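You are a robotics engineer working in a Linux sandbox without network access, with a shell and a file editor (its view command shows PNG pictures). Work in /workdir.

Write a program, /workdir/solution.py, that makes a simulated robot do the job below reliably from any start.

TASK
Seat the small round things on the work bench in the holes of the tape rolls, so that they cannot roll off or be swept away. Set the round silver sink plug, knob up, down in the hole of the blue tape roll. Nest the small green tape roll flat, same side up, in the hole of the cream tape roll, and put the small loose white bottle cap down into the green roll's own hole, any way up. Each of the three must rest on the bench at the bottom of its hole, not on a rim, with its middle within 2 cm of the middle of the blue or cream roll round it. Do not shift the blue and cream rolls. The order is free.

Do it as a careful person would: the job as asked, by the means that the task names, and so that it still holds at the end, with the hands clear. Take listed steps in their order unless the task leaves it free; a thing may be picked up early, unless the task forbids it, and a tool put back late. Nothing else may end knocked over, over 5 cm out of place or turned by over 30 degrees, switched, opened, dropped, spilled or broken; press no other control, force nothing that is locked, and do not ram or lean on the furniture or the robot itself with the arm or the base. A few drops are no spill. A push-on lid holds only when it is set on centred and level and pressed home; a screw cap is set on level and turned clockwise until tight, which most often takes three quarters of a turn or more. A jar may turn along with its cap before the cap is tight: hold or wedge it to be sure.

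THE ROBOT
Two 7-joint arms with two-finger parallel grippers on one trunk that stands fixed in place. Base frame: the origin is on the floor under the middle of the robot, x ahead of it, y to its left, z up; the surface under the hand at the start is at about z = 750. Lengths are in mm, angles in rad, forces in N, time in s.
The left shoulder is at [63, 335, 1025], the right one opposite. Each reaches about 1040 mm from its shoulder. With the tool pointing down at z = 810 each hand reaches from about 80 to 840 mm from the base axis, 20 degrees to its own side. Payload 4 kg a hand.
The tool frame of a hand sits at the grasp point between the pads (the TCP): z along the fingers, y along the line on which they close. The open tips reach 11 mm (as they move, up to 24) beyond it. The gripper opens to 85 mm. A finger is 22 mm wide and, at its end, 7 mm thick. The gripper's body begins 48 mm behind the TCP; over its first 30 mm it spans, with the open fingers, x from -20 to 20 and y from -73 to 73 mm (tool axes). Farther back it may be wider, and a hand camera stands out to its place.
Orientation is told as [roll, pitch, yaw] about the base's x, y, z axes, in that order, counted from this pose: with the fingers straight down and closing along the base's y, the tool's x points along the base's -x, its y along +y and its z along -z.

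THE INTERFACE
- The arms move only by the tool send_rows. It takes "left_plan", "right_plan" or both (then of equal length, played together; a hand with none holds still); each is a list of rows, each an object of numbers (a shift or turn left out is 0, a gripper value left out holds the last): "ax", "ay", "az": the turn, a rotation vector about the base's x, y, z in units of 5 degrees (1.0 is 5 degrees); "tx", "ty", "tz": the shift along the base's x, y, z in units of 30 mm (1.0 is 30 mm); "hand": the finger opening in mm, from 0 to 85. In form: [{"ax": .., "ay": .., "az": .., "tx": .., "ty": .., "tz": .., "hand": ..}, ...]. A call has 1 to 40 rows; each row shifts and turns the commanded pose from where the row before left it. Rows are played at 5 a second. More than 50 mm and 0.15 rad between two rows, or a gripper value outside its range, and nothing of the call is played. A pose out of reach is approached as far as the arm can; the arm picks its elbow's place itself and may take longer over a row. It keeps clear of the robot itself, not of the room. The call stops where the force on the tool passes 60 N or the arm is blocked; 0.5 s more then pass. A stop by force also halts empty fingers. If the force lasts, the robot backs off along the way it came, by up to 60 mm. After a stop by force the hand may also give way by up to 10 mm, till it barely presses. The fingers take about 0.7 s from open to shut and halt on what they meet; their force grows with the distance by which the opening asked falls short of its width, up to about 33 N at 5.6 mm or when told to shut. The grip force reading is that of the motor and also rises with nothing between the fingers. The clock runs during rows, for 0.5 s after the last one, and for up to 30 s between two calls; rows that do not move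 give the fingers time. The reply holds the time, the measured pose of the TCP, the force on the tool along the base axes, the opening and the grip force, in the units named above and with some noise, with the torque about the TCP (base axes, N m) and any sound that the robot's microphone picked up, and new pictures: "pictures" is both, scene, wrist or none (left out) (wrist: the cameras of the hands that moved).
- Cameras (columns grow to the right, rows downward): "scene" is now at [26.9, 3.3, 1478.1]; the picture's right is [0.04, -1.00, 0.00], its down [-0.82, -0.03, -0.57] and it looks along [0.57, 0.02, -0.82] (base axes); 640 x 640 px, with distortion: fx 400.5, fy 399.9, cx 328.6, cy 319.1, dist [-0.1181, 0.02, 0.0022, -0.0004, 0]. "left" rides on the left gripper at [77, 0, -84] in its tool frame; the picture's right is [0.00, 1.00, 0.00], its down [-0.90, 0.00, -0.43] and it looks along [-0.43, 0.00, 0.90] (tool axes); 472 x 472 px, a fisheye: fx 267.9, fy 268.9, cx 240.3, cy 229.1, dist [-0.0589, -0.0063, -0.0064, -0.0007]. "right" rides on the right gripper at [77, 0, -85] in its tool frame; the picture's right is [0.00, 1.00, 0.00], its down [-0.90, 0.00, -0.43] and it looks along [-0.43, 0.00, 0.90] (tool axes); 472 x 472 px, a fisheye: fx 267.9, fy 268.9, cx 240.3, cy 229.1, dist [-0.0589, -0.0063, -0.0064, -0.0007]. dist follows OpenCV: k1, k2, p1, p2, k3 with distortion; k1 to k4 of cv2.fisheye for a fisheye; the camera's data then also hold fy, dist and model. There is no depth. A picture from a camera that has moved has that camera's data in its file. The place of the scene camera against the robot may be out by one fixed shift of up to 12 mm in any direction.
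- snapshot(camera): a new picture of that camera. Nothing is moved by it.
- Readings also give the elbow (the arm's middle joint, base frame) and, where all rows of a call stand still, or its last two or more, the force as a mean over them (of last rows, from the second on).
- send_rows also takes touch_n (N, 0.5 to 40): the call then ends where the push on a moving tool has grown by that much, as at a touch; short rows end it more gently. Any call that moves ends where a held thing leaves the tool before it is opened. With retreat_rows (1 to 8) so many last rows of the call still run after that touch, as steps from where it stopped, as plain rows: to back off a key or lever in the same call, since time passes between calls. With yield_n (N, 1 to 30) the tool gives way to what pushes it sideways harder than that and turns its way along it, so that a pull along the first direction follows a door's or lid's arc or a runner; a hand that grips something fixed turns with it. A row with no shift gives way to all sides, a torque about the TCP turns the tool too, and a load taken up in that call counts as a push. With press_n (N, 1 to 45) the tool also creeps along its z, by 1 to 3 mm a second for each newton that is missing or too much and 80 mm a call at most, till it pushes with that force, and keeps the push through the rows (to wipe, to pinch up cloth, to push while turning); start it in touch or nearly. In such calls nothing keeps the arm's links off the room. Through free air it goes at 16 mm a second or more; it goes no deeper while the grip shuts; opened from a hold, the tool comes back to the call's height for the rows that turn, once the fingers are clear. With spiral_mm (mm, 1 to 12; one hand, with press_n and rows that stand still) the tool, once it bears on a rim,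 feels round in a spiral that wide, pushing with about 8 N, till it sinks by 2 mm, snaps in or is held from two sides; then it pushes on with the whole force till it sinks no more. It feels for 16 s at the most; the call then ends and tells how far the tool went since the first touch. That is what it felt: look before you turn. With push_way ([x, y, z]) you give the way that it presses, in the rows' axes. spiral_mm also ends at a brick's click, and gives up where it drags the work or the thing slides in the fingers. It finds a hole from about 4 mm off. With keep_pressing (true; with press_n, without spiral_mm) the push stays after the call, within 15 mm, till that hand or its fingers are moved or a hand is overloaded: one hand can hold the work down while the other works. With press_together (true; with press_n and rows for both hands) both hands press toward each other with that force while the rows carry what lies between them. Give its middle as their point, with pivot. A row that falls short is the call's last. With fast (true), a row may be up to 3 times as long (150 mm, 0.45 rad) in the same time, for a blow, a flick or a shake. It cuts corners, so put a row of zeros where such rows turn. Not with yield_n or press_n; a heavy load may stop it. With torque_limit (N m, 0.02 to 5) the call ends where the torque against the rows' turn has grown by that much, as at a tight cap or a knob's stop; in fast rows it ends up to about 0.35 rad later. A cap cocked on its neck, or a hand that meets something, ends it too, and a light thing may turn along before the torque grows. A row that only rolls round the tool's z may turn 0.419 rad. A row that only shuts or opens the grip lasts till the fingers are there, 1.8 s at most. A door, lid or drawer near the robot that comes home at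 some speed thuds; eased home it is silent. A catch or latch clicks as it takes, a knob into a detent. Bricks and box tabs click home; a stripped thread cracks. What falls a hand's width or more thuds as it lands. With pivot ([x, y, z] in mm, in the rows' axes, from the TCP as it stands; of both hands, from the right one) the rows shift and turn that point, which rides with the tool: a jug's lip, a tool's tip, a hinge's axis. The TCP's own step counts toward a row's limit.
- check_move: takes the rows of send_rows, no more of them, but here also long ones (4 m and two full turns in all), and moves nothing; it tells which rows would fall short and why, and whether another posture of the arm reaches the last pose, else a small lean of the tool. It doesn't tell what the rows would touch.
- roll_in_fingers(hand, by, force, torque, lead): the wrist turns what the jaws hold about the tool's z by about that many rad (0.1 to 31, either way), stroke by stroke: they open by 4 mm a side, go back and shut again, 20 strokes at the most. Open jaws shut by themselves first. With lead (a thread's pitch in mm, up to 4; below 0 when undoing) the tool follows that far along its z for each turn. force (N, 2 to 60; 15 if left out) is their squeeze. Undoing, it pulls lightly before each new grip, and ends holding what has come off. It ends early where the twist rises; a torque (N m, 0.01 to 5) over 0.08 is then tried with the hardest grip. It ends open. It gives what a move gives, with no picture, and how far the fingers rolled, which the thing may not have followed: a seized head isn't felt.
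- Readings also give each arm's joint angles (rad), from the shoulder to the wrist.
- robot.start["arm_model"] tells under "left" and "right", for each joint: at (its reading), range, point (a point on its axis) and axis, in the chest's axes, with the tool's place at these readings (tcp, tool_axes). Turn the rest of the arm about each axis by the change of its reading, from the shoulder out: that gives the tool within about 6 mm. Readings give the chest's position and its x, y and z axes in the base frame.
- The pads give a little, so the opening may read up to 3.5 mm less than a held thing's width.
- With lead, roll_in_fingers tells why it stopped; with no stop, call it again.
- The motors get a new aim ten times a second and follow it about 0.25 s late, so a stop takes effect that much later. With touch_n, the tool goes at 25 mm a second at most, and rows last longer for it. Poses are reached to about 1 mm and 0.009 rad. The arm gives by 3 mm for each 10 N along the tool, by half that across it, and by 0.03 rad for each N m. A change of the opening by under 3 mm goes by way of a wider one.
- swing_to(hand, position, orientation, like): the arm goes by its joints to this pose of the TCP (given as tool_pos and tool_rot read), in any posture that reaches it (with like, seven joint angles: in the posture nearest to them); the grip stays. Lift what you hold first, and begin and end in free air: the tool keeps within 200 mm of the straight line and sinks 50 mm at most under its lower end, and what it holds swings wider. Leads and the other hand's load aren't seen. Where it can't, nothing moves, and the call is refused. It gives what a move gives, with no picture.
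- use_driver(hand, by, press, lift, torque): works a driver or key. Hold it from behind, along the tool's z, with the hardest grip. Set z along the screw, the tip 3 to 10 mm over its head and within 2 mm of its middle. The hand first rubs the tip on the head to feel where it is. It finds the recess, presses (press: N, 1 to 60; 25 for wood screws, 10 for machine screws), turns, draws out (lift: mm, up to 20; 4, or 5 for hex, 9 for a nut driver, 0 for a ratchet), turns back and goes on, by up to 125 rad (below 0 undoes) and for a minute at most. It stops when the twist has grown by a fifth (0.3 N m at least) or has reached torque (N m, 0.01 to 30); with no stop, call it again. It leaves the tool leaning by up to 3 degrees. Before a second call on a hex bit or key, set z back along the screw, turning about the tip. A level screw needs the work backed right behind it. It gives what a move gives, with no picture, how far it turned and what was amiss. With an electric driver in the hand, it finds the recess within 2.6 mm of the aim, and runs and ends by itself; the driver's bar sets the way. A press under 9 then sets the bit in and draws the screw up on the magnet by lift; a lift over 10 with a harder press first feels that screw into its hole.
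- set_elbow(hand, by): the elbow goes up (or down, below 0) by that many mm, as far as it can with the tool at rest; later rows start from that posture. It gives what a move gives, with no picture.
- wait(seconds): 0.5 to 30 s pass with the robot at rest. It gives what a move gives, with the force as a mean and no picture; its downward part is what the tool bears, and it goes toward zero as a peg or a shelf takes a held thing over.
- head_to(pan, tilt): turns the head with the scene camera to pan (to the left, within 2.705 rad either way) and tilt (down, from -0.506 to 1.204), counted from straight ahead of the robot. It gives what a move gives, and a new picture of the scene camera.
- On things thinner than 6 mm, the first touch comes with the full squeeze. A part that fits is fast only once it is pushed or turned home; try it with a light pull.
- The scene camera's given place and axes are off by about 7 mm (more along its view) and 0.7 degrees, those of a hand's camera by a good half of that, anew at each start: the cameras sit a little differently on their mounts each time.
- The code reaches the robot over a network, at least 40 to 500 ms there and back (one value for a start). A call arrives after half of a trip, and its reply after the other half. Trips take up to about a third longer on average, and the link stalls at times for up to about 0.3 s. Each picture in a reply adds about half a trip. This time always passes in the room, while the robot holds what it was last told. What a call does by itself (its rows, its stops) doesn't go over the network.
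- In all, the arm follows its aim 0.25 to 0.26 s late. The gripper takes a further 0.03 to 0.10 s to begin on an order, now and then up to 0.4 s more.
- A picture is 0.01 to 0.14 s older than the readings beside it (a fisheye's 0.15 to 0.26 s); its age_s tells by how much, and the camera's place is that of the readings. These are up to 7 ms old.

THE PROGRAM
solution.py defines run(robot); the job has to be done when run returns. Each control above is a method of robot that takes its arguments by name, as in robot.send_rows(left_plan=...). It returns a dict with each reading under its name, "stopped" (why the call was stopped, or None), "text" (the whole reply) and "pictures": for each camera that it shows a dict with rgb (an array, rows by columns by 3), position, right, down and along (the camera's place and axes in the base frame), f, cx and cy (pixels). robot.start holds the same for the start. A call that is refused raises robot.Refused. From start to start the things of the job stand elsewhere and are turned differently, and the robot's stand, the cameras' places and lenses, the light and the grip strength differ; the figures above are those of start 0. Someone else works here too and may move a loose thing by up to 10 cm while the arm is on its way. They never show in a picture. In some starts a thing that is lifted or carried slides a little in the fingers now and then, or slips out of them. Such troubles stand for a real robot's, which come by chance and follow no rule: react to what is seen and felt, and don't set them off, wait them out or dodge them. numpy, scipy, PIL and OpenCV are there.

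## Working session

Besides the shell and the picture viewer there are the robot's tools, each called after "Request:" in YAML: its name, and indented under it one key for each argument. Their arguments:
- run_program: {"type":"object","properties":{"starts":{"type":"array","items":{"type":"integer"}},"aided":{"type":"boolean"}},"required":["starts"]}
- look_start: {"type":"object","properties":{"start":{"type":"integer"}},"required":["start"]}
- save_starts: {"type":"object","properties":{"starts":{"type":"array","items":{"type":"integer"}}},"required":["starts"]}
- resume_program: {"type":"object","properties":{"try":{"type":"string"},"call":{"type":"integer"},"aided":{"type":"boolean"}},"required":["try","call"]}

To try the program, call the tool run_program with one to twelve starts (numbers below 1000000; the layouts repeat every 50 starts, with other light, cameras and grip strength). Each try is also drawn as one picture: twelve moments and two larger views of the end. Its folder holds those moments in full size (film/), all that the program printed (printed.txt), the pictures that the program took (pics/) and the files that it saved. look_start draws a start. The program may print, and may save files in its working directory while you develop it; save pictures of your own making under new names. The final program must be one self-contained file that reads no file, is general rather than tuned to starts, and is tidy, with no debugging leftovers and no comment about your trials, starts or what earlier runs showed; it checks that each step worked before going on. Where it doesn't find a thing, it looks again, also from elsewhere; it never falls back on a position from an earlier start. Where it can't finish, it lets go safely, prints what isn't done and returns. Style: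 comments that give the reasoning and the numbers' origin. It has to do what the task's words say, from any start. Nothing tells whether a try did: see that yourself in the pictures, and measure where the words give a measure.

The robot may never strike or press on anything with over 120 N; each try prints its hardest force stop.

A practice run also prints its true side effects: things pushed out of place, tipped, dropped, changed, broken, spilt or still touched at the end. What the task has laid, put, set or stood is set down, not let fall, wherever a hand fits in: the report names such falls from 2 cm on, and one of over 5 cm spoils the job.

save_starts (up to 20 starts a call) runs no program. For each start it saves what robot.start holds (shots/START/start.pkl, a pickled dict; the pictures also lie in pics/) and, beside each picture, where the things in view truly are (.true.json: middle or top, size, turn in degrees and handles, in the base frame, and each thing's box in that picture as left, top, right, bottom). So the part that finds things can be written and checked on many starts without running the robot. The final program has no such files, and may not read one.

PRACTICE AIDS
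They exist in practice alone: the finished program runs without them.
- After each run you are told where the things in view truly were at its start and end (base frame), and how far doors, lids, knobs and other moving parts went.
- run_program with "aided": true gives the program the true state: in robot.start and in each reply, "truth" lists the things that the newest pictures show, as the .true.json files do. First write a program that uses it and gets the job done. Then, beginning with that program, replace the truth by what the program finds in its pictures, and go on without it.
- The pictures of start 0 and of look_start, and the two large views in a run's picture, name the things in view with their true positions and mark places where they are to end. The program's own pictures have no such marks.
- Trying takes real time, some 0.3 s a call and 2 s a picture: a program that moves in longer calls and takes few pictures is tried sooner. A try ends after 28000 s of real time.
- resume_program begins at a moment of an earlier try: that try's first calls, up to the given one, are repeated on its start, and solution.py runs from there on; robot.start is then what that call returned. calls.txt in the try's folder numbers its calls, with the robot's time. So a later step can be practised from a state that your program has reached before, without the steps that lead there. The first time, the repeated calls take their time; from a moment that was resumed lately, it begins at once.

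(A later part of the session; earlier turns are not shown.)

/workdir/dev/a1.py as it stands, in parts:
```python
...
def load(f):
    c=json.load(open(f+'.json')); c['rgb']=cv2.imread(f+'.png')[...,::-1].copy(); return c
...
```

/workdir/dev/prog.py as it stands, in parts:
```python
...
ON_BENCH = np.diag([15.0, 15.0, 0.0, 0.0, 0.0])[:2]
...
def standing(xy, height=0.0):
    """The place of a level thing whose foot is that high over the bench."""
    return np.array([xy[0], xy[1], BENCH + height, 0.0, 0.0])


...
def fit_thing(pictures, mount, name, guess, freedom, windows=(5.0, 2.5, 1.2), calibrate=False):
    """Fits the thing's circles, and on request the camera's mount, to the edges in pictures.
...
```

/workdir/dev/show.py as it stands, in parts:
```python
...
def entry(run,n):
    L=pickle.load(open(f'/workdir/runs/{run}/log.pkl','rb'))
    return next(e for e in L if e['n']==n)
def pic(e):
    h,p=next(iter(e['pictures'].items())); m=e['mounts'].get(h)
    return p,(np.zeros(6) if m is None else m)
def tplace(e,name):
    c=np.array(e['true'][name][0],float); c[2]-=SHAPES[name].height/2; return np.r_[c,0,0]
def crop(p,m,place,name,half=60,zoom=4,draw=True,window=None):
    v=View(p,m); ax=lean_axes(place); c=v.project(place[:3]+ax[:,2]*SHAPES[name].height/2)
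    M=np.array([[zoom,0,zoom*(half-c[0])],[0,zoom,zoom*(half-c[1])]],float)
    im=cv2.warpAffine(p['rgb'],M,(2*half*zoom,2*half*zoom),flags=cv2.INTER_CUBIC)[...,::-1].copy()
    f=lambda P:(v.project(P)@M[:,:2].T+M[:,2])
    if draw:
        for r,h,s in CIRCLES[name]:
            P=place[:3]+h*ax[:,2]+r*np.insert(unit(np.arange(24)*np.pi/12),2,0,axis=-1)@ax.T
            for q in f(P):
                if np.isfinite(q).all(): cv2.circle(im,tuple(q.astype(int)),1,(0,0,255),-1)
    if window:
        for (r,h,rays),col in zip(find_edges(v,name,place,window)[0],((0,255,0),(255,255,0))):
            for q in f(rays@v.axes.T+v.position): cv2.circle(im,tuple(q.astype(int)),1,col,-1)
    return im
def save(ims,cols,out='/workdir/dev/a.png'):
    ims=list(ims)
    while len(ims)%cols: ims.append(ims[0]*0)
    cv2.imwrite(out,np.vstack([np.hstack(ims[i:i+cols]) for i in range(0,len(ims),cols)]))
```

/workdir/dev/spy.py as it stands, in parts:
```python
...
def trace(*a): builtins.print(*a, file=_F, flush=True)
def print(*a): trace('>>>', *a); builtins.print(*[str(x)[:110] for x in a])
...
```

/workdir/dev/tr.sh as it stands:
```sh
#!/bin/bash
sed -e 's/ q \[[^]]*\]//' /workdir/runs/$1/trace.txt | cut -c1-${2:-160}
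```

Request:
run_program:
  starts: [1,4,6,9,13,14]
  aided: true

```text
start 1: the program ran to its end; ended at 196 s after 76 calls; force stops 0; side effects: insulating tape was let fall 4 cm into its place; picture: runs/011_start1/film.png
truly, at the start (base frame, mm): plug middle [824.0, 317.0, 763.0], turned 129.0 degrees; work bench top [1027.0, 67.0, 750.0], turned -135.0 degrees; insulating tape middle [747.0, 118.0, 759.0], turned 155.0 degrees; yellow oil bottle cap middle [750.0, 14.0, 759.0], turned -135.0 degrees; masking tape middle [431.0, -67.0, 762.0], turned -135.0 degrees; masking tape middle [575.0, -29.0, 762.0], turned -135.0 degrees; grey buffing cloth middle [717.0, -368.0, 759.0]; yellow glue pack middle [805.0, -441.0, 881.0], turned -133.0 degrees; yellow polishing cloth middle [836.0, -223.0, 754.0]; orange applicator sponge middle [863.0, -144.0, 762.0]
truly, at the end (base frame, mm): plug middle [435.0, -70.0, 763.0], turned 89.0 degrees; work bench top [1027.0, 67.0, 750.0], turned -135.0 degrees; insulating tape middle [576.0, -31.0, 759.0], turned 133.0 degrees; yellow oil bottle cap middle [575.0, -31.0, 759.0], turned 47.0 degrees; matt black helmet middle [349.0, -670.0, 764.0], turned -45.0 degrees; white glaze bottle cap middle [816.0, -523.0, 883.0], turned -135.0 degrees; yellow glue pack middle [805.0, -441.0, 881.0], turned -133.0 degrees; yellow oil bottle middle [789.0, -496.0, 821.0], turned -135.0 degrees; grey buffing cloth middle [717.0, -368.0, 759.0]; matt black helmet visor middle [278.0, -740.0, 734.0], turned to -0.0 degrees (shut 0.0, open 75.0); brown compound tub lid middle [839.0, -467.0, 860.0], turned -135.0 degrees
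truly, parts that move: matt black helmet visor turns from 0 (shut) to 75 (open) degrees: -0 at the start, -0 to -0 on the way, -0 at the end; black and yellow helmet visor turns from 0 (shut) to 75 (open) degrees: -0 at the start, -0 to -0 on the way, -0 at the end; grey helmet visor turns from 0 (shut) to 75 (open) degrees: -0 at the start, -0 to -0 on the way, -0 at the end; white helmet visor turns from 0 (shut) to 75 (open) degrees: -0 at the start, -0 to -0 on the way, -0 at the end
inject plug 12
plug: injected slip; looking again
inject green 12
green roll: injected slip; looking again
inject cap 46
cap: injected slip; looking again
Done: the plug, the green roll and the cap are seen seated.

start 4: the program ran to its end; ended at 315 s after 117 calls; force stops 0; side effects: sink drain plug tipped; yellow oil bottle cap was let fall 4 cm into its place; picture: runs/011_start4/film.png
truly, at the start (base frame, mm): plug middle [793.0, 207.0, 763.0], turned -153.0 degrees; work bench top [992.0, 32.0, 750.0], turned -135.0 degrees; insulating tape middle [885.0, 262.0, 759.0], turned 152.0 degrees; yellow oil bottle cap middle [714.0, -21.0, 759.0], turned -135.0 degrees; masking tape middle [573.0, -147.0, 762.0], turned -135.0 degrees; masking tape middle [444.0, 33.0, 762.0], turned -135.0 degrees
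truly, at the end (base frame, mm): plug middle [558.0, -82.0, 783.0], turned 179.0 degrees; work bench top [992.0, 32.0, 750.0], turned -135.0 degrees; insulating tape middle [447.0, 34.0, 759.0], turned 127.0 degrees; yellow oil bottle cap middle [445.0, 34.0, 759.0], turned -130.0 degrees; matt black helmet middle [313.0, -705.0, 764.0], turned -45.0 degrees; yellow glue pack middle [770.0, -476.0, 881.0], turned -133.0 degrees; white glaze bottle cap middle [780.0, -558.0, 883.0], turned -135.0 degrees; yellow oil bottle middle [754.0, -531.0, 821.0], turned -135.0 degrees; grey buffing cloth middle [682.0, -404.0, 759.0]; brown compound tub lid middle [803.0, -502.0, 860.0], turned -135.0 degrees; white glaze bottle middle [781.0, -557.0, 821.0], turned -135.0 degrees; paper towel middle [843.0, -513.0, 865.0]
truly, parts that move: grey helmet visor turns from 0 (shut) to 75 (open) degrees: -0 at the start, -0 to -0 on the way, -0 at the end; white helmet visor turns from 0 (shut) to 75 (open) degrees: -0 at the start, -0 to -0 on the way, -0 at the end
plug: stopped in row 14 (left hand): the held thing left the tool; the commanded pose is now the measured one;
inject plug 60
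plug: injected slip; looking again
green roll: stopped in row 8 (left hand): the held thing left the tool; the commanded pose is now the measured
inject green 72
green roll: injected slip; looking again
inject cap 8
cap: injected slip; looking again
Not done: the plug into the blue roll, because the plug is not to be seen.

start 6: the program ran to its end; ended at 329 s after 123 calls; force stops 0; side effects: bottle amber/cap on the floor; bottle amber/cap was dropped, not set down; picture: runs/011_start6/film.png
truly, at the start (base frame, mm): plug middle [842.0, 1.0, 763.0], turned 45.0 degrees; work bench top [1063.0, -39.0, 750.0], turned -135.0 degrees; insulating tape middle [684.0, 142.0, 759.0], turned -22.0 degrees; yellow oil bottle cap middle [785.0, -92.0, 759.0], turned -135.0 degrees; masking tape middle [681.0, -300.0, 762.0], turned -135.0 degrees; masking tape middle [486.0, -66.0, 762.0], turned -135.0 degrees; grey buffing cloth middle [752.0, -474.0, 759.0]; yellow glue pack middle [840.0, -547.0, 881.0], turned -133.0 degrees; yellow polishing cloth middle [871.0, -329.0, 754.0]; yellow oil bottle middle [824.0, -602.0, 821.0], turned -135.0 degrees; brown compound tub lid middle [874.0, -573.0, 860.0], turned -135.0 degrees; orange applicator sponge middle [898.0, -250.0, 762.0]
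truly, at the end (base frame, mm): plug middle [681.0, -300.0, 763.0], turned 26.0 degrees; work bench top [1063.0, -39.0, 750.0], turned -135.0 degrees; insulating tape middle [487.0, -68.0, 759.0], turned -58.0 degrees; matt black helmet middle [384.0, -776.0, 764.0], turned -45.0 degrees; yellow glue pack middle [840.0, -547.0, 881.0], turned -133.0 degrees; grey buffing cloth middle [752.0, -474.0, 759.0]; masking tape middle [678.0, -299.0, 762.0], turned -135.0 degrees
truly, parts that move: white helmet visor turns from 0 (shut) to 75 (open) degrees: -0 at the start, -0 to -0 on the way, -0 at the end; grey helmet visor turns from 0 (shut) to 75 (open) degrees: -0 at the start, -0 to -0 on the way, -0 at the end
plug: stopped in row 12 (right hand): the held thing left the tool; the commanded pose is now the measured one
inject plug 34
plug: injected slip; looking again
plug: the arm fell short of its aim; looking again
plug: the arm fell short of its aim; looking again
green roll: stopped in row 8 (left hand): the held thing left the tool; the commanded pose is now the measured
inject green 46
green roll: injected slip; looking again
inject cap 58
cap: injected slip; looking again
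e larger than min in range parameter.')
ValueError: max must be larger than min in range parameter.

start 9: the program ran to its end; ended at 275 s after 97 calls; force stops 0; side effects: insulating tape was let fall 4 cm into its place; picture: runs/011_start9/film.png
truly, at the start (base frame, mm): plug middle [734.0, 149.0, 763.0], turned 98.0 degrees; work bench top [992.0, 32.0, 750.0], turned -135.0 degrees; insulating tape middle [600.0, 172.0, 759.0], turned 8.0 degrees; yellow oil bottle cap middle [714.0, -21.0, 759.0], turned -135.0 degrees; masking tape middle [417.0, -76.0, 762.0], turned -135.0 degrees; masking tape middle [508.0, 74.0, 762.0], turned -135.0 degrees; orange applicator sponge middle [827.0, -179.0, 762.0]; yellow polishing cloth middle [801.0, -259.0, 754.0]; grey buffing cloth middle [682.0, -404.0, 759.0]; paper cup middle [875.0, -135.0, 778.0], turned -135.0 degrees; yellow glue pack middle [770.0, -476.0, 881.0], turned -133.0 degrees
truly, at the end (base frame, mm): plug middle [415.0, -70.0, 763.0], turned 55.0 degrees; work bench top [992.0, 32.0, 750.0], turned -135.0 degrees; insulating tape middle [505.0, 69.0, 759.0], turned -12.0 degrees; yellow oil bottle cap middle [533.0, 78.0, 778.0], turned -134.0 degrees; matt black helmet middle [313.0, -705.0, 764.0], turned -45.0 degrees; yellow glue pack middle [770.0, -476.0, 881.0], turned -133.0 degrees; white glaze bottle cap middle [780.0, -558.0, 883.0], turned -135.0 degrees; yellow oil bottle middle [754.0, -531.0, 821.0], turned -135.0 degrees; grey buffing cloth middle [682.0, -404.0, 759.0]; brown compound tub lid middle [803.0, -502.0, 860.0], turned -135.0 degrees; white glaze bottle middle [781.0, -557.0, 821.0], turned -135.0 degrees; paper towel middle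 [843.0, -513.0, 865.0]
truly, parts that move: grey helmet visor turns from 0 (shut) to 75 (open) degrees: -0 at the start, -0 to -0 on the way, -0 at the end; white helmet visor turns from 0 (shut) to 75 (open) degrees: -0 at the start, -0 to -0 on the way, -0 at the end; black and yellow helmet visor turns from 0 (shut) to 75 (open) degrees: -0 at the start, -0 to -0 on the way, -0 at the end; matt black helmet visor turns from 0 (shut) to 75 (open) degrees: -0 at the start, -0 to -0 on the way, -0 at the end
inject plug 12
plug: injected slip; looking again
inject green 12
green roll: injected slip; looking again
inject cap 15
cap: injected slip; looking again
Not done: the plug into the blue roll, because the plug is not to be seen.
Not done: the cap into the green roll, because the cap is not to be seen.

start 13: the program ran to its end; ended at 501 s after 158 calls; force stops 0; side effects: sink drain plug tipped; masking tape was pushed out of place; yellow oil bottle cap was let fall 3 cm into its place; picture: runs/011_start13/film.png
truly, at the start (base frame, mm): plug middle [866.0, -39.0, 763.0], turned -93.0 degrees; work bench top [1063.0, -39.0, 750.0], turned -135.0 degrees; insulating tape middle [836.0, 206.0, 759.0], turned -66.0 degrees; yellow oil bottle cap middle [785.0, -92.0, 759.0], turned -135.0 degrees; masking tape middle [551.0, -117.0, 762.0], turned -135.0 degrees; masking tape middle [771.0, 70.0, 762.0], turned -135.0 degrees; grey buffing cloth middle [752.0, -474.0, 759.0]
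truly, at the end (base frame, mm): plug middle [513.0, -129.0, 781.0], turned -65.0 degrees; work bench top [1063.0, -39.0, 750.0], turned -135.0 degrees; insulating tape middle [769.0, 68.0, 759.0], turned -76.0 degrees; yellow oil bottle cap middle [769.0, 70.0, 764.0], turned -178.0 degrees; matt black helmet middle [384.0, -776.0, 764.0], turned -45.0 degrees; yellow glue pack middle [840.0, -547.0, 881.0], turned -133.0 degrees; grey buffing cloth middle [752.0, -474.0, 759.0]
truly, parts that move: white helmet visor turns from 0 (shut) to 75 (open) degrees: -0 at the start, -0 to -0 on the way, -0 at the end; grey helmet visor turns from 0 (shut) to 75 (open) degrees: -0 at the start, -0 to -0 on the way, -0 at the end; black and yellow helmet visor turns from 0 (shut) to 75 (open) degrees: -0 at the start, -0 to -0 on the way, -0 at the end; matt black helmet visor turns from 0 (shut) to 75 (open) degrees: -0 at the start, -0 to -0 on the way, -0 at the end
plug: stopped in row 10 (right hand): the held thing left the tool; the commanded pose is now the measured one
plug: stopped in row 17 (right hand): the held thing left the tool; the commanded pose is now the measured one
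inject plug 72
plug: injected slip; looking again
inject green 34
green roll: injected slip; looking again
inject cap 8
cap: injected slip; looking again
Not done: the plug into the blue roll, because the plug is not to be seen.
Not done: the cap into the green roll, because the cap is not to be seen.

start 14: the program ran to its end; ended at 448 s after 171 calls; force stops 0; side effects: none; picture: runs/011_start14/film.png
truly, at the start (base frame, mm): plug middle [779.0, -40.0, 763.0], turned 108.0 degrees; work bench top [1027.0, -74.0, 750.0], turned -135.0 degrees; insulating tape middle [837.0, 205.0, 759.0], turned 12.0 degrees; yellow oil bottle cap middle [750.0, -127.0, 759.0], turned -135.0 degrees; masking tape middle [533.0, -155.0, 762.0], turned -135.0 degrees; masking tape middle [623.0, 14.0, 762.0], turned -135.0 degrees; grey buffing cloth middle [717.0, -510.0, 759.0]
truly, at the end (base frame, mm): plug middle [531.0, -157.0, 763.0], turned 88.0 degrees; work bench top [1027.0, -74.0, 750.0], turned -135.0 degrees; insulating tape middle [619.0, 10.0, 759.0], turned -13.0 degrees; yellow oil bottle cap middle [618.0, 9.0, 766.0], turned 2.0 degrees; yellow glue pack middle [805.0, -582.0, 881.0], turned -133.0 degrees; grey buffing cloth middle [717.0, -510.0, 759.0]; matt black helmet middle [349.0, -811.0, 764.0], turned -45.0 degrees; white glaze bottle cap middle [816.0, -664.0, 883.0], turned -135.0 degrees; yellow oil bottle middle [789.0, -637.0, 821.0], turned -135.0 degrees
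truly, parts that move: white helmet visor turns from 0 (shut) to 75 (open) degrees: -0 at the start, -0 to -0 on the way, -0 at the end; grey helmet visor turns from 0 (shut) to 75 (open) degrees: -0 at the start, -0 to -0 on the way, -0 at the end; matt black helmet visor turns from 0 (shut) to 75 (open) degrees: -0 at the start, -0 to -0 on the way, -0 at the end
inject plug 22
plug: injected slip; looking again
inject green 72
green roll: injected slip; looking again
inject cap 15
cap: injected slip; looking again
Not done: the plug into the blue roll, because the plug is not to be seen.
Not done: the cap into the green roll, because the cap is not to be seen.
```

```bash
cd /workdir; cat > dev/inj.sh <<'E'
#!/bin/bash
# the lines that tell the story of a run: truth, looks, nudges and messages
awk '/INJECT/{on=1} on' /workdir/runs/$1/trace.txt | sed -e 's/ q \[[^]]*\]//' | grep -v -E '^ +(plan|route|fit)|head_view| (pick|seat|carry|clear_hand|INJECT) +n' | sed -E 's/^ *([0-9]+) +[0-9.]+ ([lr]) look +n.*/#\1/; s/ +/ /g' | cut -c1-${2:-120} | tr '\n' '|' | sed 's/|INJECT/\nINJECT/g'; echo
E
chmod +x dev/inj.sh; for s in 4 6; do dev/inj.sh 011_start$s | cut -c1-3300; echo; done
```

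```text
INJECT plug 60 [-0.2 1. ]| truth plug ((558.0, -82.0, 783.0), 45)|>>> plug: injected slip; looking again|#33| look blue 60.0 blue [-0.4 0.1] cap [-0.1 -0.3 0. ]|#34| look plug 60.0 blue [-0.4 0.1] cap [-0.1 -0.3 0. ]|#35| look plug 160.0 cream [-0.6 0.1] blue [-0.4 0.1] cap [-0.1 -0.3 0. ]| 37 head_to {'pan': 0.16, 'tilt': 0.9}| 38 102.6 r calibrate n14 [ 530.5 -163.5 928.7] w 85.2 0.1 | 39 105.5 r calibrate n9 [400.4 42.4 826.2] w 85.2 0.0 | 40 108.6 r calibrate n11 [410.5 -3. 807.2] w 85.2 0.0 | 41 111.7 r calibrate n11 [459.1 -12.6 827.3] w 85.2 0.1 | mount [-4.2 -0. 7.1] [ 3.5 -2.9 0.2]|#42| look plug 160.0 blue [-0.4 0.1] cap [-0.1 -0.3 0. ]|#43| look plug 160.0 green [-0.1 -0.6 0.5]| 45 head_to {'pan': 0.66, 'tilt': 0.9}|#46| look plug 160.0 blue [-0.4 0.1] cap [-0.1 -0.3 0. ]|#47| look plug 160.0 green [-0.1 -0.6 0.5]| 49 head_to {'pan': -0.33999999999999997, 'tilt': 0.9}|#50| look plug 160.0 cream [-0.7 -0.9] blue [-0.4 0.1] cap [-0.1 -0.3 0. ]|#51| look plug 160.0 green [-0.1 -0.6 0.5]| 52 168.4 r n24 [ 450.9 -519. 1084. ] w 85.2 0.1 |#53| look cream 60.0 cream [-0.1 -0. ]|#54| look green 60.0 green [0.2 0.5 0.5]| truth green ((849.0, 243.0, 759.0), 0)|>>> green roll: stopped in row 8 (left hand): the held thing left the tool; the commanded pose is now the measured one; |#62| look cream 60.0 cream [-0. -0.1]|#63| look green 60.0 green [-0.7 0.2 0.5]|#64| look green 60.0 green [-0.5 0.2 0.5]| truth green ((566.0, 78.0, 775.0), 0)| truth green ((446.0, 34.0, 802.0), 1)
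INJECT green 72 [ 1. -0.1]| truth green ((522.0, 23.0, 773.0), 29)|>>> green roll: injected slip; looking again|#77| look cream 60.0 cream [-0. -0.1]|#78| look green 60.0 cream [-0. -0.1] green(NOT FLAT) [-0. 0.1 -0.7]|#79| look green 60.0 cream [-0. -0.1] cap [-0.1 -0.3 0. ] green(NOT FLAT) [-0.1 0.6 -0.4]|#80| look green 60.0 cream [-0. -0.1] cap [-0.1 -0.3 0. ] green(NOT FLAT) [ 0.1 0.5 -0.5]| 81 242.0 l nudge n5 [473.3 30.2 834.9] w 0.2 30.1 | 82 244.1 l nudge n7 [473.5 30.9 801.8] w 0.2 29.1 | 83 245.1 l nudge n1 [474.2 29.5 801.2] w 0.2 29.9 | 84 247.0 l nudge n6 [495.2 29.5 801.2] w 0.2 29.2 |#86| truth green ((536.0, 22.0, 759.0), 0)| look cream 60.0 cream [-0.3 -0.1] green [-0.3 0.2 0.5]|#87| look green 60.0 cap [-0.1 -0.3 0. ] green [0.1 0.6 0.5]| truth green ((536.0, 24.0, 775.0), 0)| truth green ((444.0, 32.0, 801.0), 0)|#100| truth green ((447.0, 34.0, 759.0), 0)| look cream 60.0 cream [ 0. -0.2] green [-2.4 0.1 0.5]|#101| look green 60.0 cream [ 0. -0.2] green [-0.6 0. 0.5]|#102| look cap 60.0 blue [-0.4 0.1] cap [0.1 0.4 0. ]| truth cap ((545.0, 17.0, 772.0), 0)| truth cap ((447.0, 36.0, 801.0), 0)
INJECT cap 8 [ 0.5 -0.8]| truth cap ((445.0, 34.0, 759.0), 0)|>>> cap: injected slip; looking again|#115| look green 60.0 cream [ 0. -0.2] cap [1.4 2. 0. ] green [-0.8 0. 0.5]|#116| look cream 60.0 cream [-0.1 -0. ] cap [1.4 2. 0. ] green [-0.8 0. 0.5]|117 314.8 l n22 [ 173.2 752.5 1080.1] w 84.9 0.1 |>>> Not done: the plug into the blue roll, because the plug is not to be seen.|cpu 45.409362857000005 END {'plug': ((558.0, -82.0, 783.0), 45), 'green': ((447.0, 34.0, 759.0), 0), 'cap': ((445.0, 34.|

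INJECT plug 34 [ 0.9 -0.4]| truth plug ((710.0, -311.0, 788.0), 0)|>>> plug: injected slip; looking again|#33| look blue 60.0 blue [ 0.9 -1. ]|#34| look plug 60.0 plug(NOT FLAT) [-5.2 2.2 -1.8] blue [ 0.9 -1. ]|#35| look plug 60.0 plug(NOT FLAT) [ 0.9 -0.8 0.2] blue [ 0.9 -1. ]|#36| look plug 60.0 plug(NOT FLAT) [ 1.1 -0.7 0. ] blue [ 0.9 -1. ]| 37 95.1 r nudge n5 [ 749.8 -326.1 832.9] w 0.0 22.2 |>>> plug: the arm fell short of its aim; looking again|#38| look blue 60.0 blue [ 0.6 -0.7]|#39| look plug 60.0 plug(NOT FLAT) [ 1.3 -0.8 0.3] blue [ 0.6 -0.7]|#40| look plug 60.0 plug(NOT FLAT) [ 1.3 -1. 0.1] blue [ 0.6 -0.7]| 41 106.7 r nudge n5 [ 752.8 -328.1 833.5] w 0.0 21.0 | 42 108.7 r nudge n7 [ 752.2 -326.6 799.6] w 0.0 20.6 | 43 109.5 r nudge n1 [ 760.2 -331.5 800.8] w 0.0 20.6 | 44 110.3 r nudge n1 [ 760.2 -330.5 801.1] w 0.0 21.1 | 45 113.3 r nudge n12 [ 717. -314.6 801.3] w 0.0 20.9 |#47| truth plug ((681.0, -300.0, 763.0), 0)| look blue 60.0 blue [ 0.8 -0.9]|#48| look plug 60.0 blue [ 0.8 -0.9]|#49| look plug 160.0 cap [-0.7 0.8 0. ] blue [ 0.8 -0.9]| 51 head_to {'pan': 0.04750000000000001, 'tilt': 0.9}| 52 134.0 l calibrate n28 [452.2 -37.1 922. ] w 85.2 0.2 | 53 136.9 l calibrate n11 [496.7 -24.3 823.3] w 85.2 0.1 | 54 139.9 l calibrate n11 [455. -35.4 803.1] w 85.2 0.0 | 55 142.8 l calibrate n11 [444.6 -81.8 822.9] w 85.2 0.0 | mount [-1.4 -0.9 1.1] [-1.6 6.7 1.8]|#56| look plug 160.0 |#57|#58|>>> plug: the arm fell short of its aim; looking again|#59| look blue 60.0 blue [ 0.8 -0.6]|#60| look plug 60.0 blue [ 0.8 -0.6]|#61| look plug 160.0 cap [-0.7 0.8 0. ] blue [ 0.8 -0.6]| 63 head_to {'pan': 0.04750000000000001, 'tilt': 0.9}|#64| look plug 160.0 |#65| look plug 160.0 green [-0.4 0.2 0.5]| 67 head_to {'pan': 0.5475, 'tilt': 0.9}|#68| look plug 160.0 |#69| look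 plug 160.0 green [-0.4 0.2 0.5]| 71 head_to {'pan': -0.4525, 'tilt': 0.9}|#72| look plug 160.0 green [-0.4 0.2 0.5]|#73| look plug 160.0 |#74| look cream 60.0 cream [0.1 0.2]|#75| look green 60.0 green [0.1 0. 0.5]| truth green ((686.0, 98.0, 759.0), 0)|>>> green roll: stopped in row 8 (left hand): the held thing left the tool; the commanded pose is now the measured one; |#83| look cream 60.0 cream [0.1 0. ]|#84| look green 60.0 cap [-0.7 0.8 0. ] green [ 0.5 -0.2 0.5]|#85| look green 60.0 cap [-0.7 0.8 0. ] green [ 0.9 -0.2 0.5]| truth green ((596.0, -28.0, 774.0), 0)| truth green ((486.0, -66.0, 798.0), 0)
INJECT green 46 [1. 0.3]| truth green ((531.0, -53.0, 784.0), 0)|>>> green roll: injected slip; looking again|#98| look cream 60.0 cream [0. 0.1]|#99| look green 60.0 cream [0. 0.1] green(NOT FLAT) [ 0.1 -0.3 1. ]|#100| look green 60.0 cream [0. 0.1] green(NOT FLAT) [ 0.2 -0.2 0.4]|#101| look green 60.0 cream [0. 0.1] green(NOT FLAT) [ 0.4 -0.3 0.5]|102 281.4 l nudge n6 [575.4 -41.7 833.3] w 0.0 20.7 |103 283.4 l nudge n7 [575.4 -41.8 801.7] w 0.0 20.3 |104 284.2 l nudge n1 [574.6 -41. 800.5] w 0.0 20.2 |105 287.4 l nudge n13 [527. -55.2 801.6] w 0.0 20.5 |#107| truth green ((487.0, -68.0, 759.0), 0)| look cream 60.0 cream [0.2 0.1] green [ 0.7 -0.4 0.5]|#108| look green 60.0 cream [0.2 0.1] green [ 0.6 -0.2 0.5]|#109| look cap 60.0 cap [0.6 0.2 0. ] blue [ 0.8 -0.6]| truth cap ((584.0, -77.0, 774.0), 0)| truth cap ((489.0, -68.0, 802.0), 0)
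```

```bash
cd /workdir; for s in 9 13 14; do echo == $s; dev/tr.sh 011_start$s 150 | grep -E 'INJECT [a-z]|truth|nudge|>>>|NOT FLAT' | awk '/INJECT/{on=1} on' | sed -E 's/ +/ /g; s/(cream|blue) \[[^]]*\]//g' | grep -v -E ', (759|77[45]|80[0-9]).0\), [01]\)|injected' | cut -c1-110 | head -40; done
```

```text
== 9
INJECT plug 12 [-0.2 1. ]
 truth plug ((414.0, -66.0, 783.0), 42)
 look plug 160.0 plug(NOT FLAT) [-3.5 14.7 3.8]  
 look plug 60.0 plug(NOT FLAT) [-5.3 17.4 -0.6]  
 look plug 60.0 plug(NOT FLAT) [-5.2 17.1 -2.1]  
 28 74.6 l nudge n5 [395.6 1.7 834.1] w 0.1 17.5 
 29 76.6 l nudge n7 [395.5 1.5 800.8] w 0.1 18.3 
 30 77.3 l nudge n1 [394.8 0.1 800.9] w 0.1 17.2 
 31 78.1 l nudge n1 [394.4 1.8 801.8] w 0.1 17.4 
 32 80.5 l nudge n9 [405.1 -30.6 800.9] w 0.1 17.5 
 truth plug ((415.0, -70.0, 763.0), 0)
 truth green ((596.0, 150.0, 773.0), 0)
INJECT green 12 [-0.6 -0.8]
INJECT cap 15 [0.9 0.3]
 truth cap ((533.0, 78.0, 778.0), 17)
>>> Not done: the plug into the blue roll, because the plug is not to be seen.
>>> Not done: the cap into the green roll, because the cap is not to be seen.
== 13
INJECT plug 72 [0.9 0.5]
 truth plug ((614.0, -92.0, 781.0), 37)
 look plug 160.0 green [-2.8 -0.5 0.5]  plug(NOT FLAT) [0.3 0.9 2.3] cap [-0.5 -0.9 0. ]
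 look plug 160.0 green [-2.8 -0.5 0.5]  plug(NOT FLAT) [0.3 0.3 2.2] cap [-0.5 -1.5 0. ]
 look plug 160.0 green [-2.8 -0.5 0.5]  plug(NOT FLAT) [0.5 0.8 2.2] cap [-0.5 -1.5 0. ]
 look plug 60.0   plug(NOT FLAT) [-16.6 -6.5 -0.8] cap [-0.5 -1.5 0. ]
 look plug 160.0 cap [-0.5 -1.5 0. ]  plug(NOT FLAT) [-13.3 -6.7 1.2]  green [-2.8 -0.5 0.5]
 look plug 60.0   plug(NOT FLAT) [-16.5 -7.4 -0.5] cap [-0.5 -1.5 0. ]
 69 219.0 l nudge n6 [641.5 -81.1 833.2] w 0.0 18.1 
 70 221.1 l nudge n7 [642.8 -81.3 800.9] w 0.0 18.3 
 71 222.0 l nudge n1 [642.1 -82.3 801.4] w 0.0 18.1 
 72 225.5 l nudge n14 [ 589.8 -100.6 802. ] w 0.0 18.0 
 truth plug ((563.0, -110.0, 781.0), 37)
 look plug 60.0  plug(NOT FLAT) [-8.1 -4.5 2.6] cap [-0.5 -1.5 0. ]
 look plug 60.0  plug(NOT FLAT) [-16.7 -6.3 -1.4]
 look plug 160.0   plug(NOT FLAT) [-14.7 -6.5 0.2] cap [-0.5 -1.5 0. ]
 look plug 60.0  plug(NOT FLAT) [-17. -6.8 -0.5]
 81 253.4 l nudge n5 [591.2 -97.5 834.7] w 0.0 27.1 
 82 255.5 l nudge n7 [589.7 -97.1 802. ] w 0.0 26.6 
 83 256.4 l nudge n1 [590.9 -98.8 800.6] w 0.0 26.7 
 84 259.9 l nudge n14 [ 539. -118.5 802.4] w 0.0 26.3 
 truth plug ((513.0, -129.0, 781.0), 37)
 look plug 60.0 plug(NOT FLAT) [-12.1 -8.8 1.4]
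 look plug 160.0 green [-2.8 -0.5 0.5]  plug(NOT FLAT) [2.7 2.1 5.3] cap [ 0.2 -1.3 0. ]
 truth green ((772.0, 70.0, 799.0), 0)
INJECT green 34 [-0. 1.]
 truth green ((770.0, 104.0, 784.0), 0)
 look green 60.0 green(NOT FLAT) [0.3 0.3 0.5]  cap [ 0.2 -1.3 0. ]
 look green 60.0 green(NOT FLAT) [0.2 0.2 0.5]  cap [ 0.2 -1.3 0. ]
 look green 60.0 green(NOT FLAT) [0.2 0.4 0.7]  cap [ 0.2 -1.3 0. ]
124 398.7 l nudge n4 [768.5 149.4 834.4] w 0.0 25.3 
125 400.8 l nudge n7 [767.8 149.4 801.6] w 0.0 24.8 
126 403.5 l nudge n10 [769.2 111. 802.3] w 0.0 25.1 
 truth cap ((778.0, -25.0, 772.0), 0)
 truth cap ((768.0, 69.0, 799.0), 3)
INJECT cap 8 [0.2 1. ]
 truth cap ((769.0, 70.0, 764.0), 90)
>>> Not done: the plug into the blue roll, because the plug is not to be seen.
>>> Not done: the cap into the green roll, because the cap is not to be seen.
== 14
INJECT plug 22 [-1. -0.2]
 truth plug ((524.0, -157.0, 782.0), 41)
 look plug 160.0   cap [-1.6 -2. 0. ] plug(NOT FLAT) [-15. -1.6 2.2]
 look plug 60.0   plug(NOT FLAT) [-0.5 0.1 0.6]
 look plug 60.0   plug(NOT FLAT) [-0.8 -0.3 0.4]
 27 75.0 l nudge n6 [ 476.7 -163.6 834.7] w 0.0 27.6 
 28 76.9 l nudge n7 [ 475.7 -163.5 800.5] w 0.0 27.5 
 29 77.7 l nudge n1 [ 475.8 -164.8 801. ] w 0.0 27.6 
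 30 79.0 l nudge n4 [ 490.7 -161.7 801.3] w 0.0 27.6 
 truth plug ((531.0, -157.0, 763.0), 0)
 truth green ((708.0, 90.0, 773.0), 0)
INJECT green 72 [ 0.3 -0.9]
 truth green ((653.0, -63.0, 772.0), 27)
 look green 160.0  green(NOT FLAT) [-0.9 -0.2 -0.2]  cap [-1.6 -2. 0. ]
 look green 60.0 green(NOT FLAT) [-0.3 -0.3 0.8]  cap [-1.6 -2. 0. ]
 look green 60.0  green(NOT FLAT) [ 0.2 -0.1 0.1]  cap [-1.6 -2. 0. ]
 72 219.1 l nudge n6 [635.7 -15.6 833.7] w 0.0 36.2 
 73 221.0 l nudge n7 [635.1 -15.8 800.9] w 0.0 35.4 
 74 221.8 l nudge n1 [635.4 -17. 801.3] w 0.0 36.1 
 75 223.3 l nudge n5 [641.4 -32.8 802.2] w 0.0 36.4 
 truth cap ((689.0, -59.0, 772.0), 1)
 truth cap ((619.0, 9.0, 799.0), 1)
INJECT cap 15 [0.9 0.4]
 truth cap ((634.0, 15.0, 778.0), 0)
 look cap 60.0  green [-0.1 -0.2 0.5]  cap(NOT FLAT) [0.2 1.9 3.2]
 look cap 60.0  green [-0.1 -0.2 0.5]  cap(NOT FLAT) [0. 1.1 1.5]
109 284.8 l nudge n7 [658.3 28.9 832.5] w 0.0 26.2 
110 286.7 l nudge n7 [659.6 29.4 800.5] w 0.0 26.7 
111 287.5 l nudge n1 [658.5 27.6 800.4] w 0.0 26.7 
112 288.2 l nudge n1 [659.5 27.1 801.6] w 0.0 26.6 
113 290.0 l nudge n6 [639.8 21.8 800. ] w 0.0 26.7 
 truth cap ((618.0, 9.0, 766.0), 129)
 look cap 160.0  green [ 0.5 -0.3 0.5]  cap(NOT FLAT) [-1.3 3.7 25.3]
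 look cap 60.0  green [ 0.5 -0.3 0.5]  cap(NOT FLAT) [-0.4 1. 6.2]
 look cap 60.0  green [ 0.5 -0.3 0.5]  cap(NOT FLAT) [-0.2 1.2 8.5]
120 310.3 l nudge n4 [587.3 20.6 833.8] w 0.0 24.3 
121 312.3 l nudge n7 [587.6 20.8 799.7] w 0.0 24.6 
122 313.0 l nudge n1 [587.1 19.7 801.4] w 0.0 24.8 
123 314.0 l nudge n2 [593.9 18.8 800.6] w 0.0 24.7 
 look cap 60.0  green [ 0.2 -0.1 0.5]  cap(NOT FLAT) [-0.5 1.3 7.4]
```

```bash
cd /workdir/dev; cat > v1.py <<'E'
from show import *
import glob
ims=[]
def add(run,n,name):
    e=entry(run,n); p,m=pic(e); im=crop(p,m,tplace(e,name),name,half=95,zoom=2,draw=False)
    cv2.putText(im,f"{run[9:]}#{n} {name} {e['true'][name][1]}",(5,18),0,0.6,(0,255,255),2); ims.append(im)
for run,name in (('011_start4','plug'),('011_start9','plug'),('011_start13','plug'),('011_start14','plug'),('011_start6','plug'),('011_start9','cap'),('011_start13','cap'),('011_start14','cap')):
    L=pickle.load(open(f'/workdir/runs/{run}/log.pkl','rb')); seen=set()
    for e in L:
        if e['tag']!='look' or name not in e['true']: continue
        p,m=pic(e); c,t=e['true'][name]
        if (c[2]>763.5 or t>3) and t not in seen and np.linalg.norm(p['position'][:2]-c[:2])<60 and p['position'][2]<950:
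            seen.add(t); add(run,e['n'],name)
add('011_start6',48,'plug')
save(ims,4); print(len(ims))
E
python3 v1.py
```

```text
10
```

View /workdir/dev/a.png

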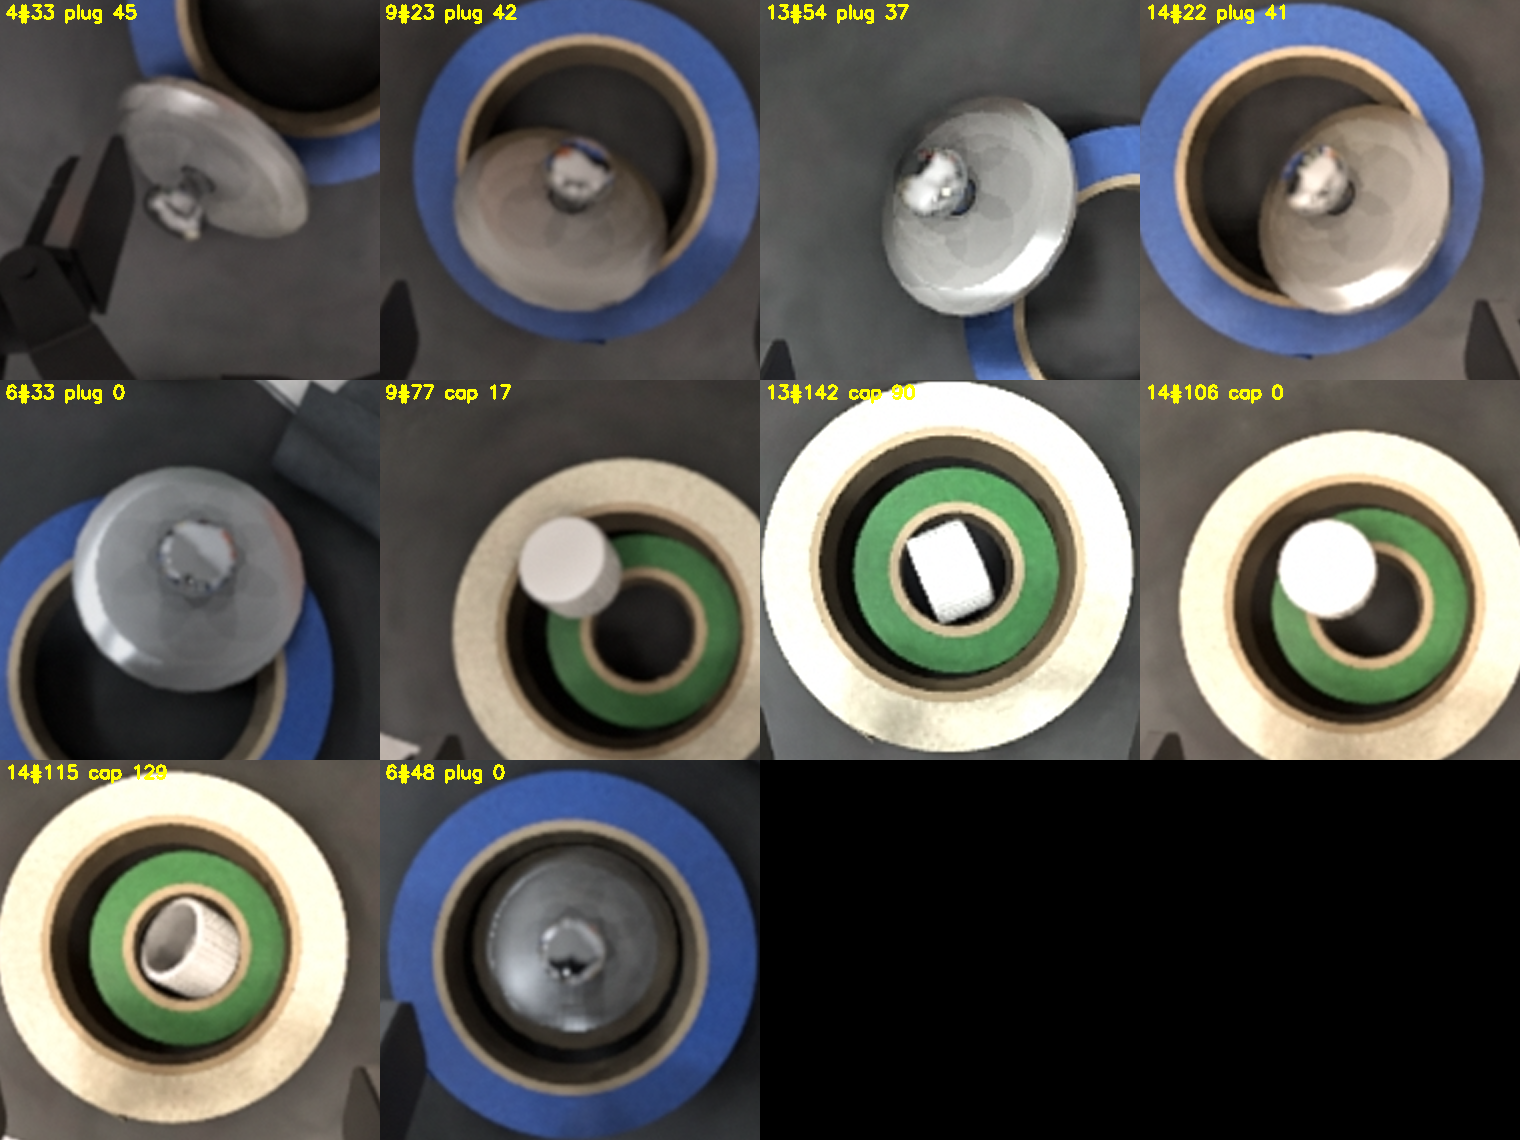

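```bash
cd /workdir/dev; grep -E '^ (3[4-8]|4[0-5]|5[5-9]) ' ../runs/011_start6/trace.txt | cut -c1-130; cat > t_sup.py <<'E'
from show import *
import glob,collections
S=collections.defaultdict(list)
for d in sorted(sum((glob.glob('/workdir/runs/'+g) for g in sys.argv[1:]),[])):
    for e in pickle.load(open(d+'/log.pkl','rb')):
        if e['tag']!='look': continue
        p,m=pic(e)
        for name,(c,t) in e['true'].items():
            if t>1 or c[2]>(763 if name=='plug' else 759) or np.linalg.norm(p['position'][:2]-c[:2])>50: continue
            inroll=any(np.linalg.norm(r-c[:2])<12 for r in e['rolls'])
            f=fit_thing([p],m,name,standing(c),ON_BENCH)
            S[name,inroll,p['position'][2]>980].append((round(float(f.support),2),d.split('/')[-1].replace('start','')+'#%d'%e['n']))
for k,v in sorted(S.items()): v.sort(); print(k,len(v),v[:4],'med',v[len(v)//2][0])
E
python3 t_sup.py '008_*' '010_*' '011_*'
```

```text
 34   84.8 r look       n4  [ 639.5 -296.4  824. ] w 85.4 0.1 q [ 0.5  0.7  0.6  1.8  2.  -0.5 -2.1]  
 35   87.9 r look       n4  [ 665.8 -310.1  824. ] w 85.4 0.2 q [ 0.5  0.8  0.7  1.8  2.  -0.5 -2.2]  
 36   91.4 r look       n4  [ 666.8 -310.2  824.9] w 85.4 0.2 q [ 0.5  0.8  0.7  1.7  2.  -0.5 -2.2]  
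 37   95.1 r nudge      n5  [ 749.8 -326.1  832.9] w 0.0 22.2 q [ 0.3  1.3  1.4  0.8  1.9 -1.6 -3.1]  
 38   97.6 r look       n8  [ 639.8 -301.3  825.9] w 85.1 0.2 q [ 0.7  1.   1.2  1.9  1.6 -0.9 -2. ]  
 40  103.2 r look       n4  [ 670.3 -312.2  825.6] w 85.1 0.0 q [ 0.7  1.   1.2  1.7  1.7 -0.9 -2. ]  
 41  106.7 r nudge      n5  [ 752.8 -328.1  833.5] w 0.0 21.0 q [ 0.3  1.3  1.5  0.8  1.8 -1.6 -3.1]  
 42  108.7 r nudge      n7  [ 752.2 -326.6  799.6] w 0.0 20.6 q [ 0.4  1.4  1.4  0.8  1.8 -1.6 -3. ]  
 43  109.5 r nudge      n1  [ 760.2 -331.5  800.8] w 0.0 20.6 q [ 0.3  1.4  1.6  0.7  1.6 -1.7 -3.1]  
 44  110.3 r nudge      n1  [ 760.2 -330.5  801.1] w 0.0 21.1 q [ 0.3  1.4  1.6  0.7  1.6 -1.7 -3.1]  
 45  113.3 r nudge      n12 [ 717.  -314.6  801.3] w 0.0 20.9 q [ 0.5  1.4  1.6  1.   1.6 -1.6 -2.9]  
 55  142.8 l calibrate  n11 [444.6 -81.8 822.9] w 85.2 0.0 q [ 1.6  1.   1.   1.6 -0.6  0.7 -0.8]  
 56  147.0 l look       n17 [793.5 397.7 924.5] w 85.2 0.0 q [ 0.1  0.9  0.5  1.1 -0.6  0.9  0.3]  
 57  154.2 l look       n20 [ 176.8  749.1 1076.7] w 85.2 0.0 q [-0.6  0.4  1.   1.4 -0.3  1.5  0.3]  
 58  157.6 r look       n14 [ 779.5 -353.2  924.7] w 84.8 0.1 q [ 0.5  1.2  1.5  1.3  1.7 -1.3 -2.4]  
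 59  159.9 r look       n8  [ 634.2 -303.5  824.2] w 84.8 0.0 q [ 0.8  1.2  1.5  1.9  1.5 -1.2 -2. ]  
('cap', False, np.False_) 18 [(0.99, '010_53#50'), (1.0, '008_1#37'), (1.0, '008_11#52'), (1.0, '008_3#54')] med 1.0
('cap', True, np.False_) 26 [(0.96, '008_3#70'), (0.99, '008_1#47'), (1.0, '008_1#49'), (1.0, '008_11#64')] med 1.0
('green', False, np.False_) 25 [(0.88, '010_10#26'), (0.99, '010_53#37'), (0.99, '011_14#78'), (0.99, '011_6#85')] med 1.0
('green', False, np.True_) 3 [(0.96, '010_5#39'), (0.99, '010_53#36'), (1.0, '010_2#27')] med 0.99
('green', True, np.False_) 96 [(0.78, '011_14#106'), (0.78, '011_14#107'), (0.8, '011_14#108'), (0.82, '008_1#49')] med 1.0
('green', True, np.True_) 7 [(0.6, '011_9#79'), (0.83, '011_14#128'), (0.83, '011_14#138'), (0.83, '011_14#156')] med 0.83
('plug', False, np.False_) 26 [(0.06, '008_8#20'), (0.89, '010_5#26'), (0.92, '010_53#10'), (0.94, '010_17#11')] med 1.0
('plug', False, np.True_) 17 [(0.97, '010_17#10'), (0.97, '010_53#9'), (0.99, '010_0#10'), (0.99, '010_16#10')] med 1.0
('plug', True, np.False_) 34 [(0.35, '011_9#35'), (0.71, '011_6#59'), (0.75, '011_6#47'), (0.79, '011_1#22')] med 1.0
('plug', True, np.True_) 4 [(0.31, '011_9#36'), (0.36, '011_6#61'), (0.88, '011_6#49'), (0.94, '011_14#34')] med 0.88
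```

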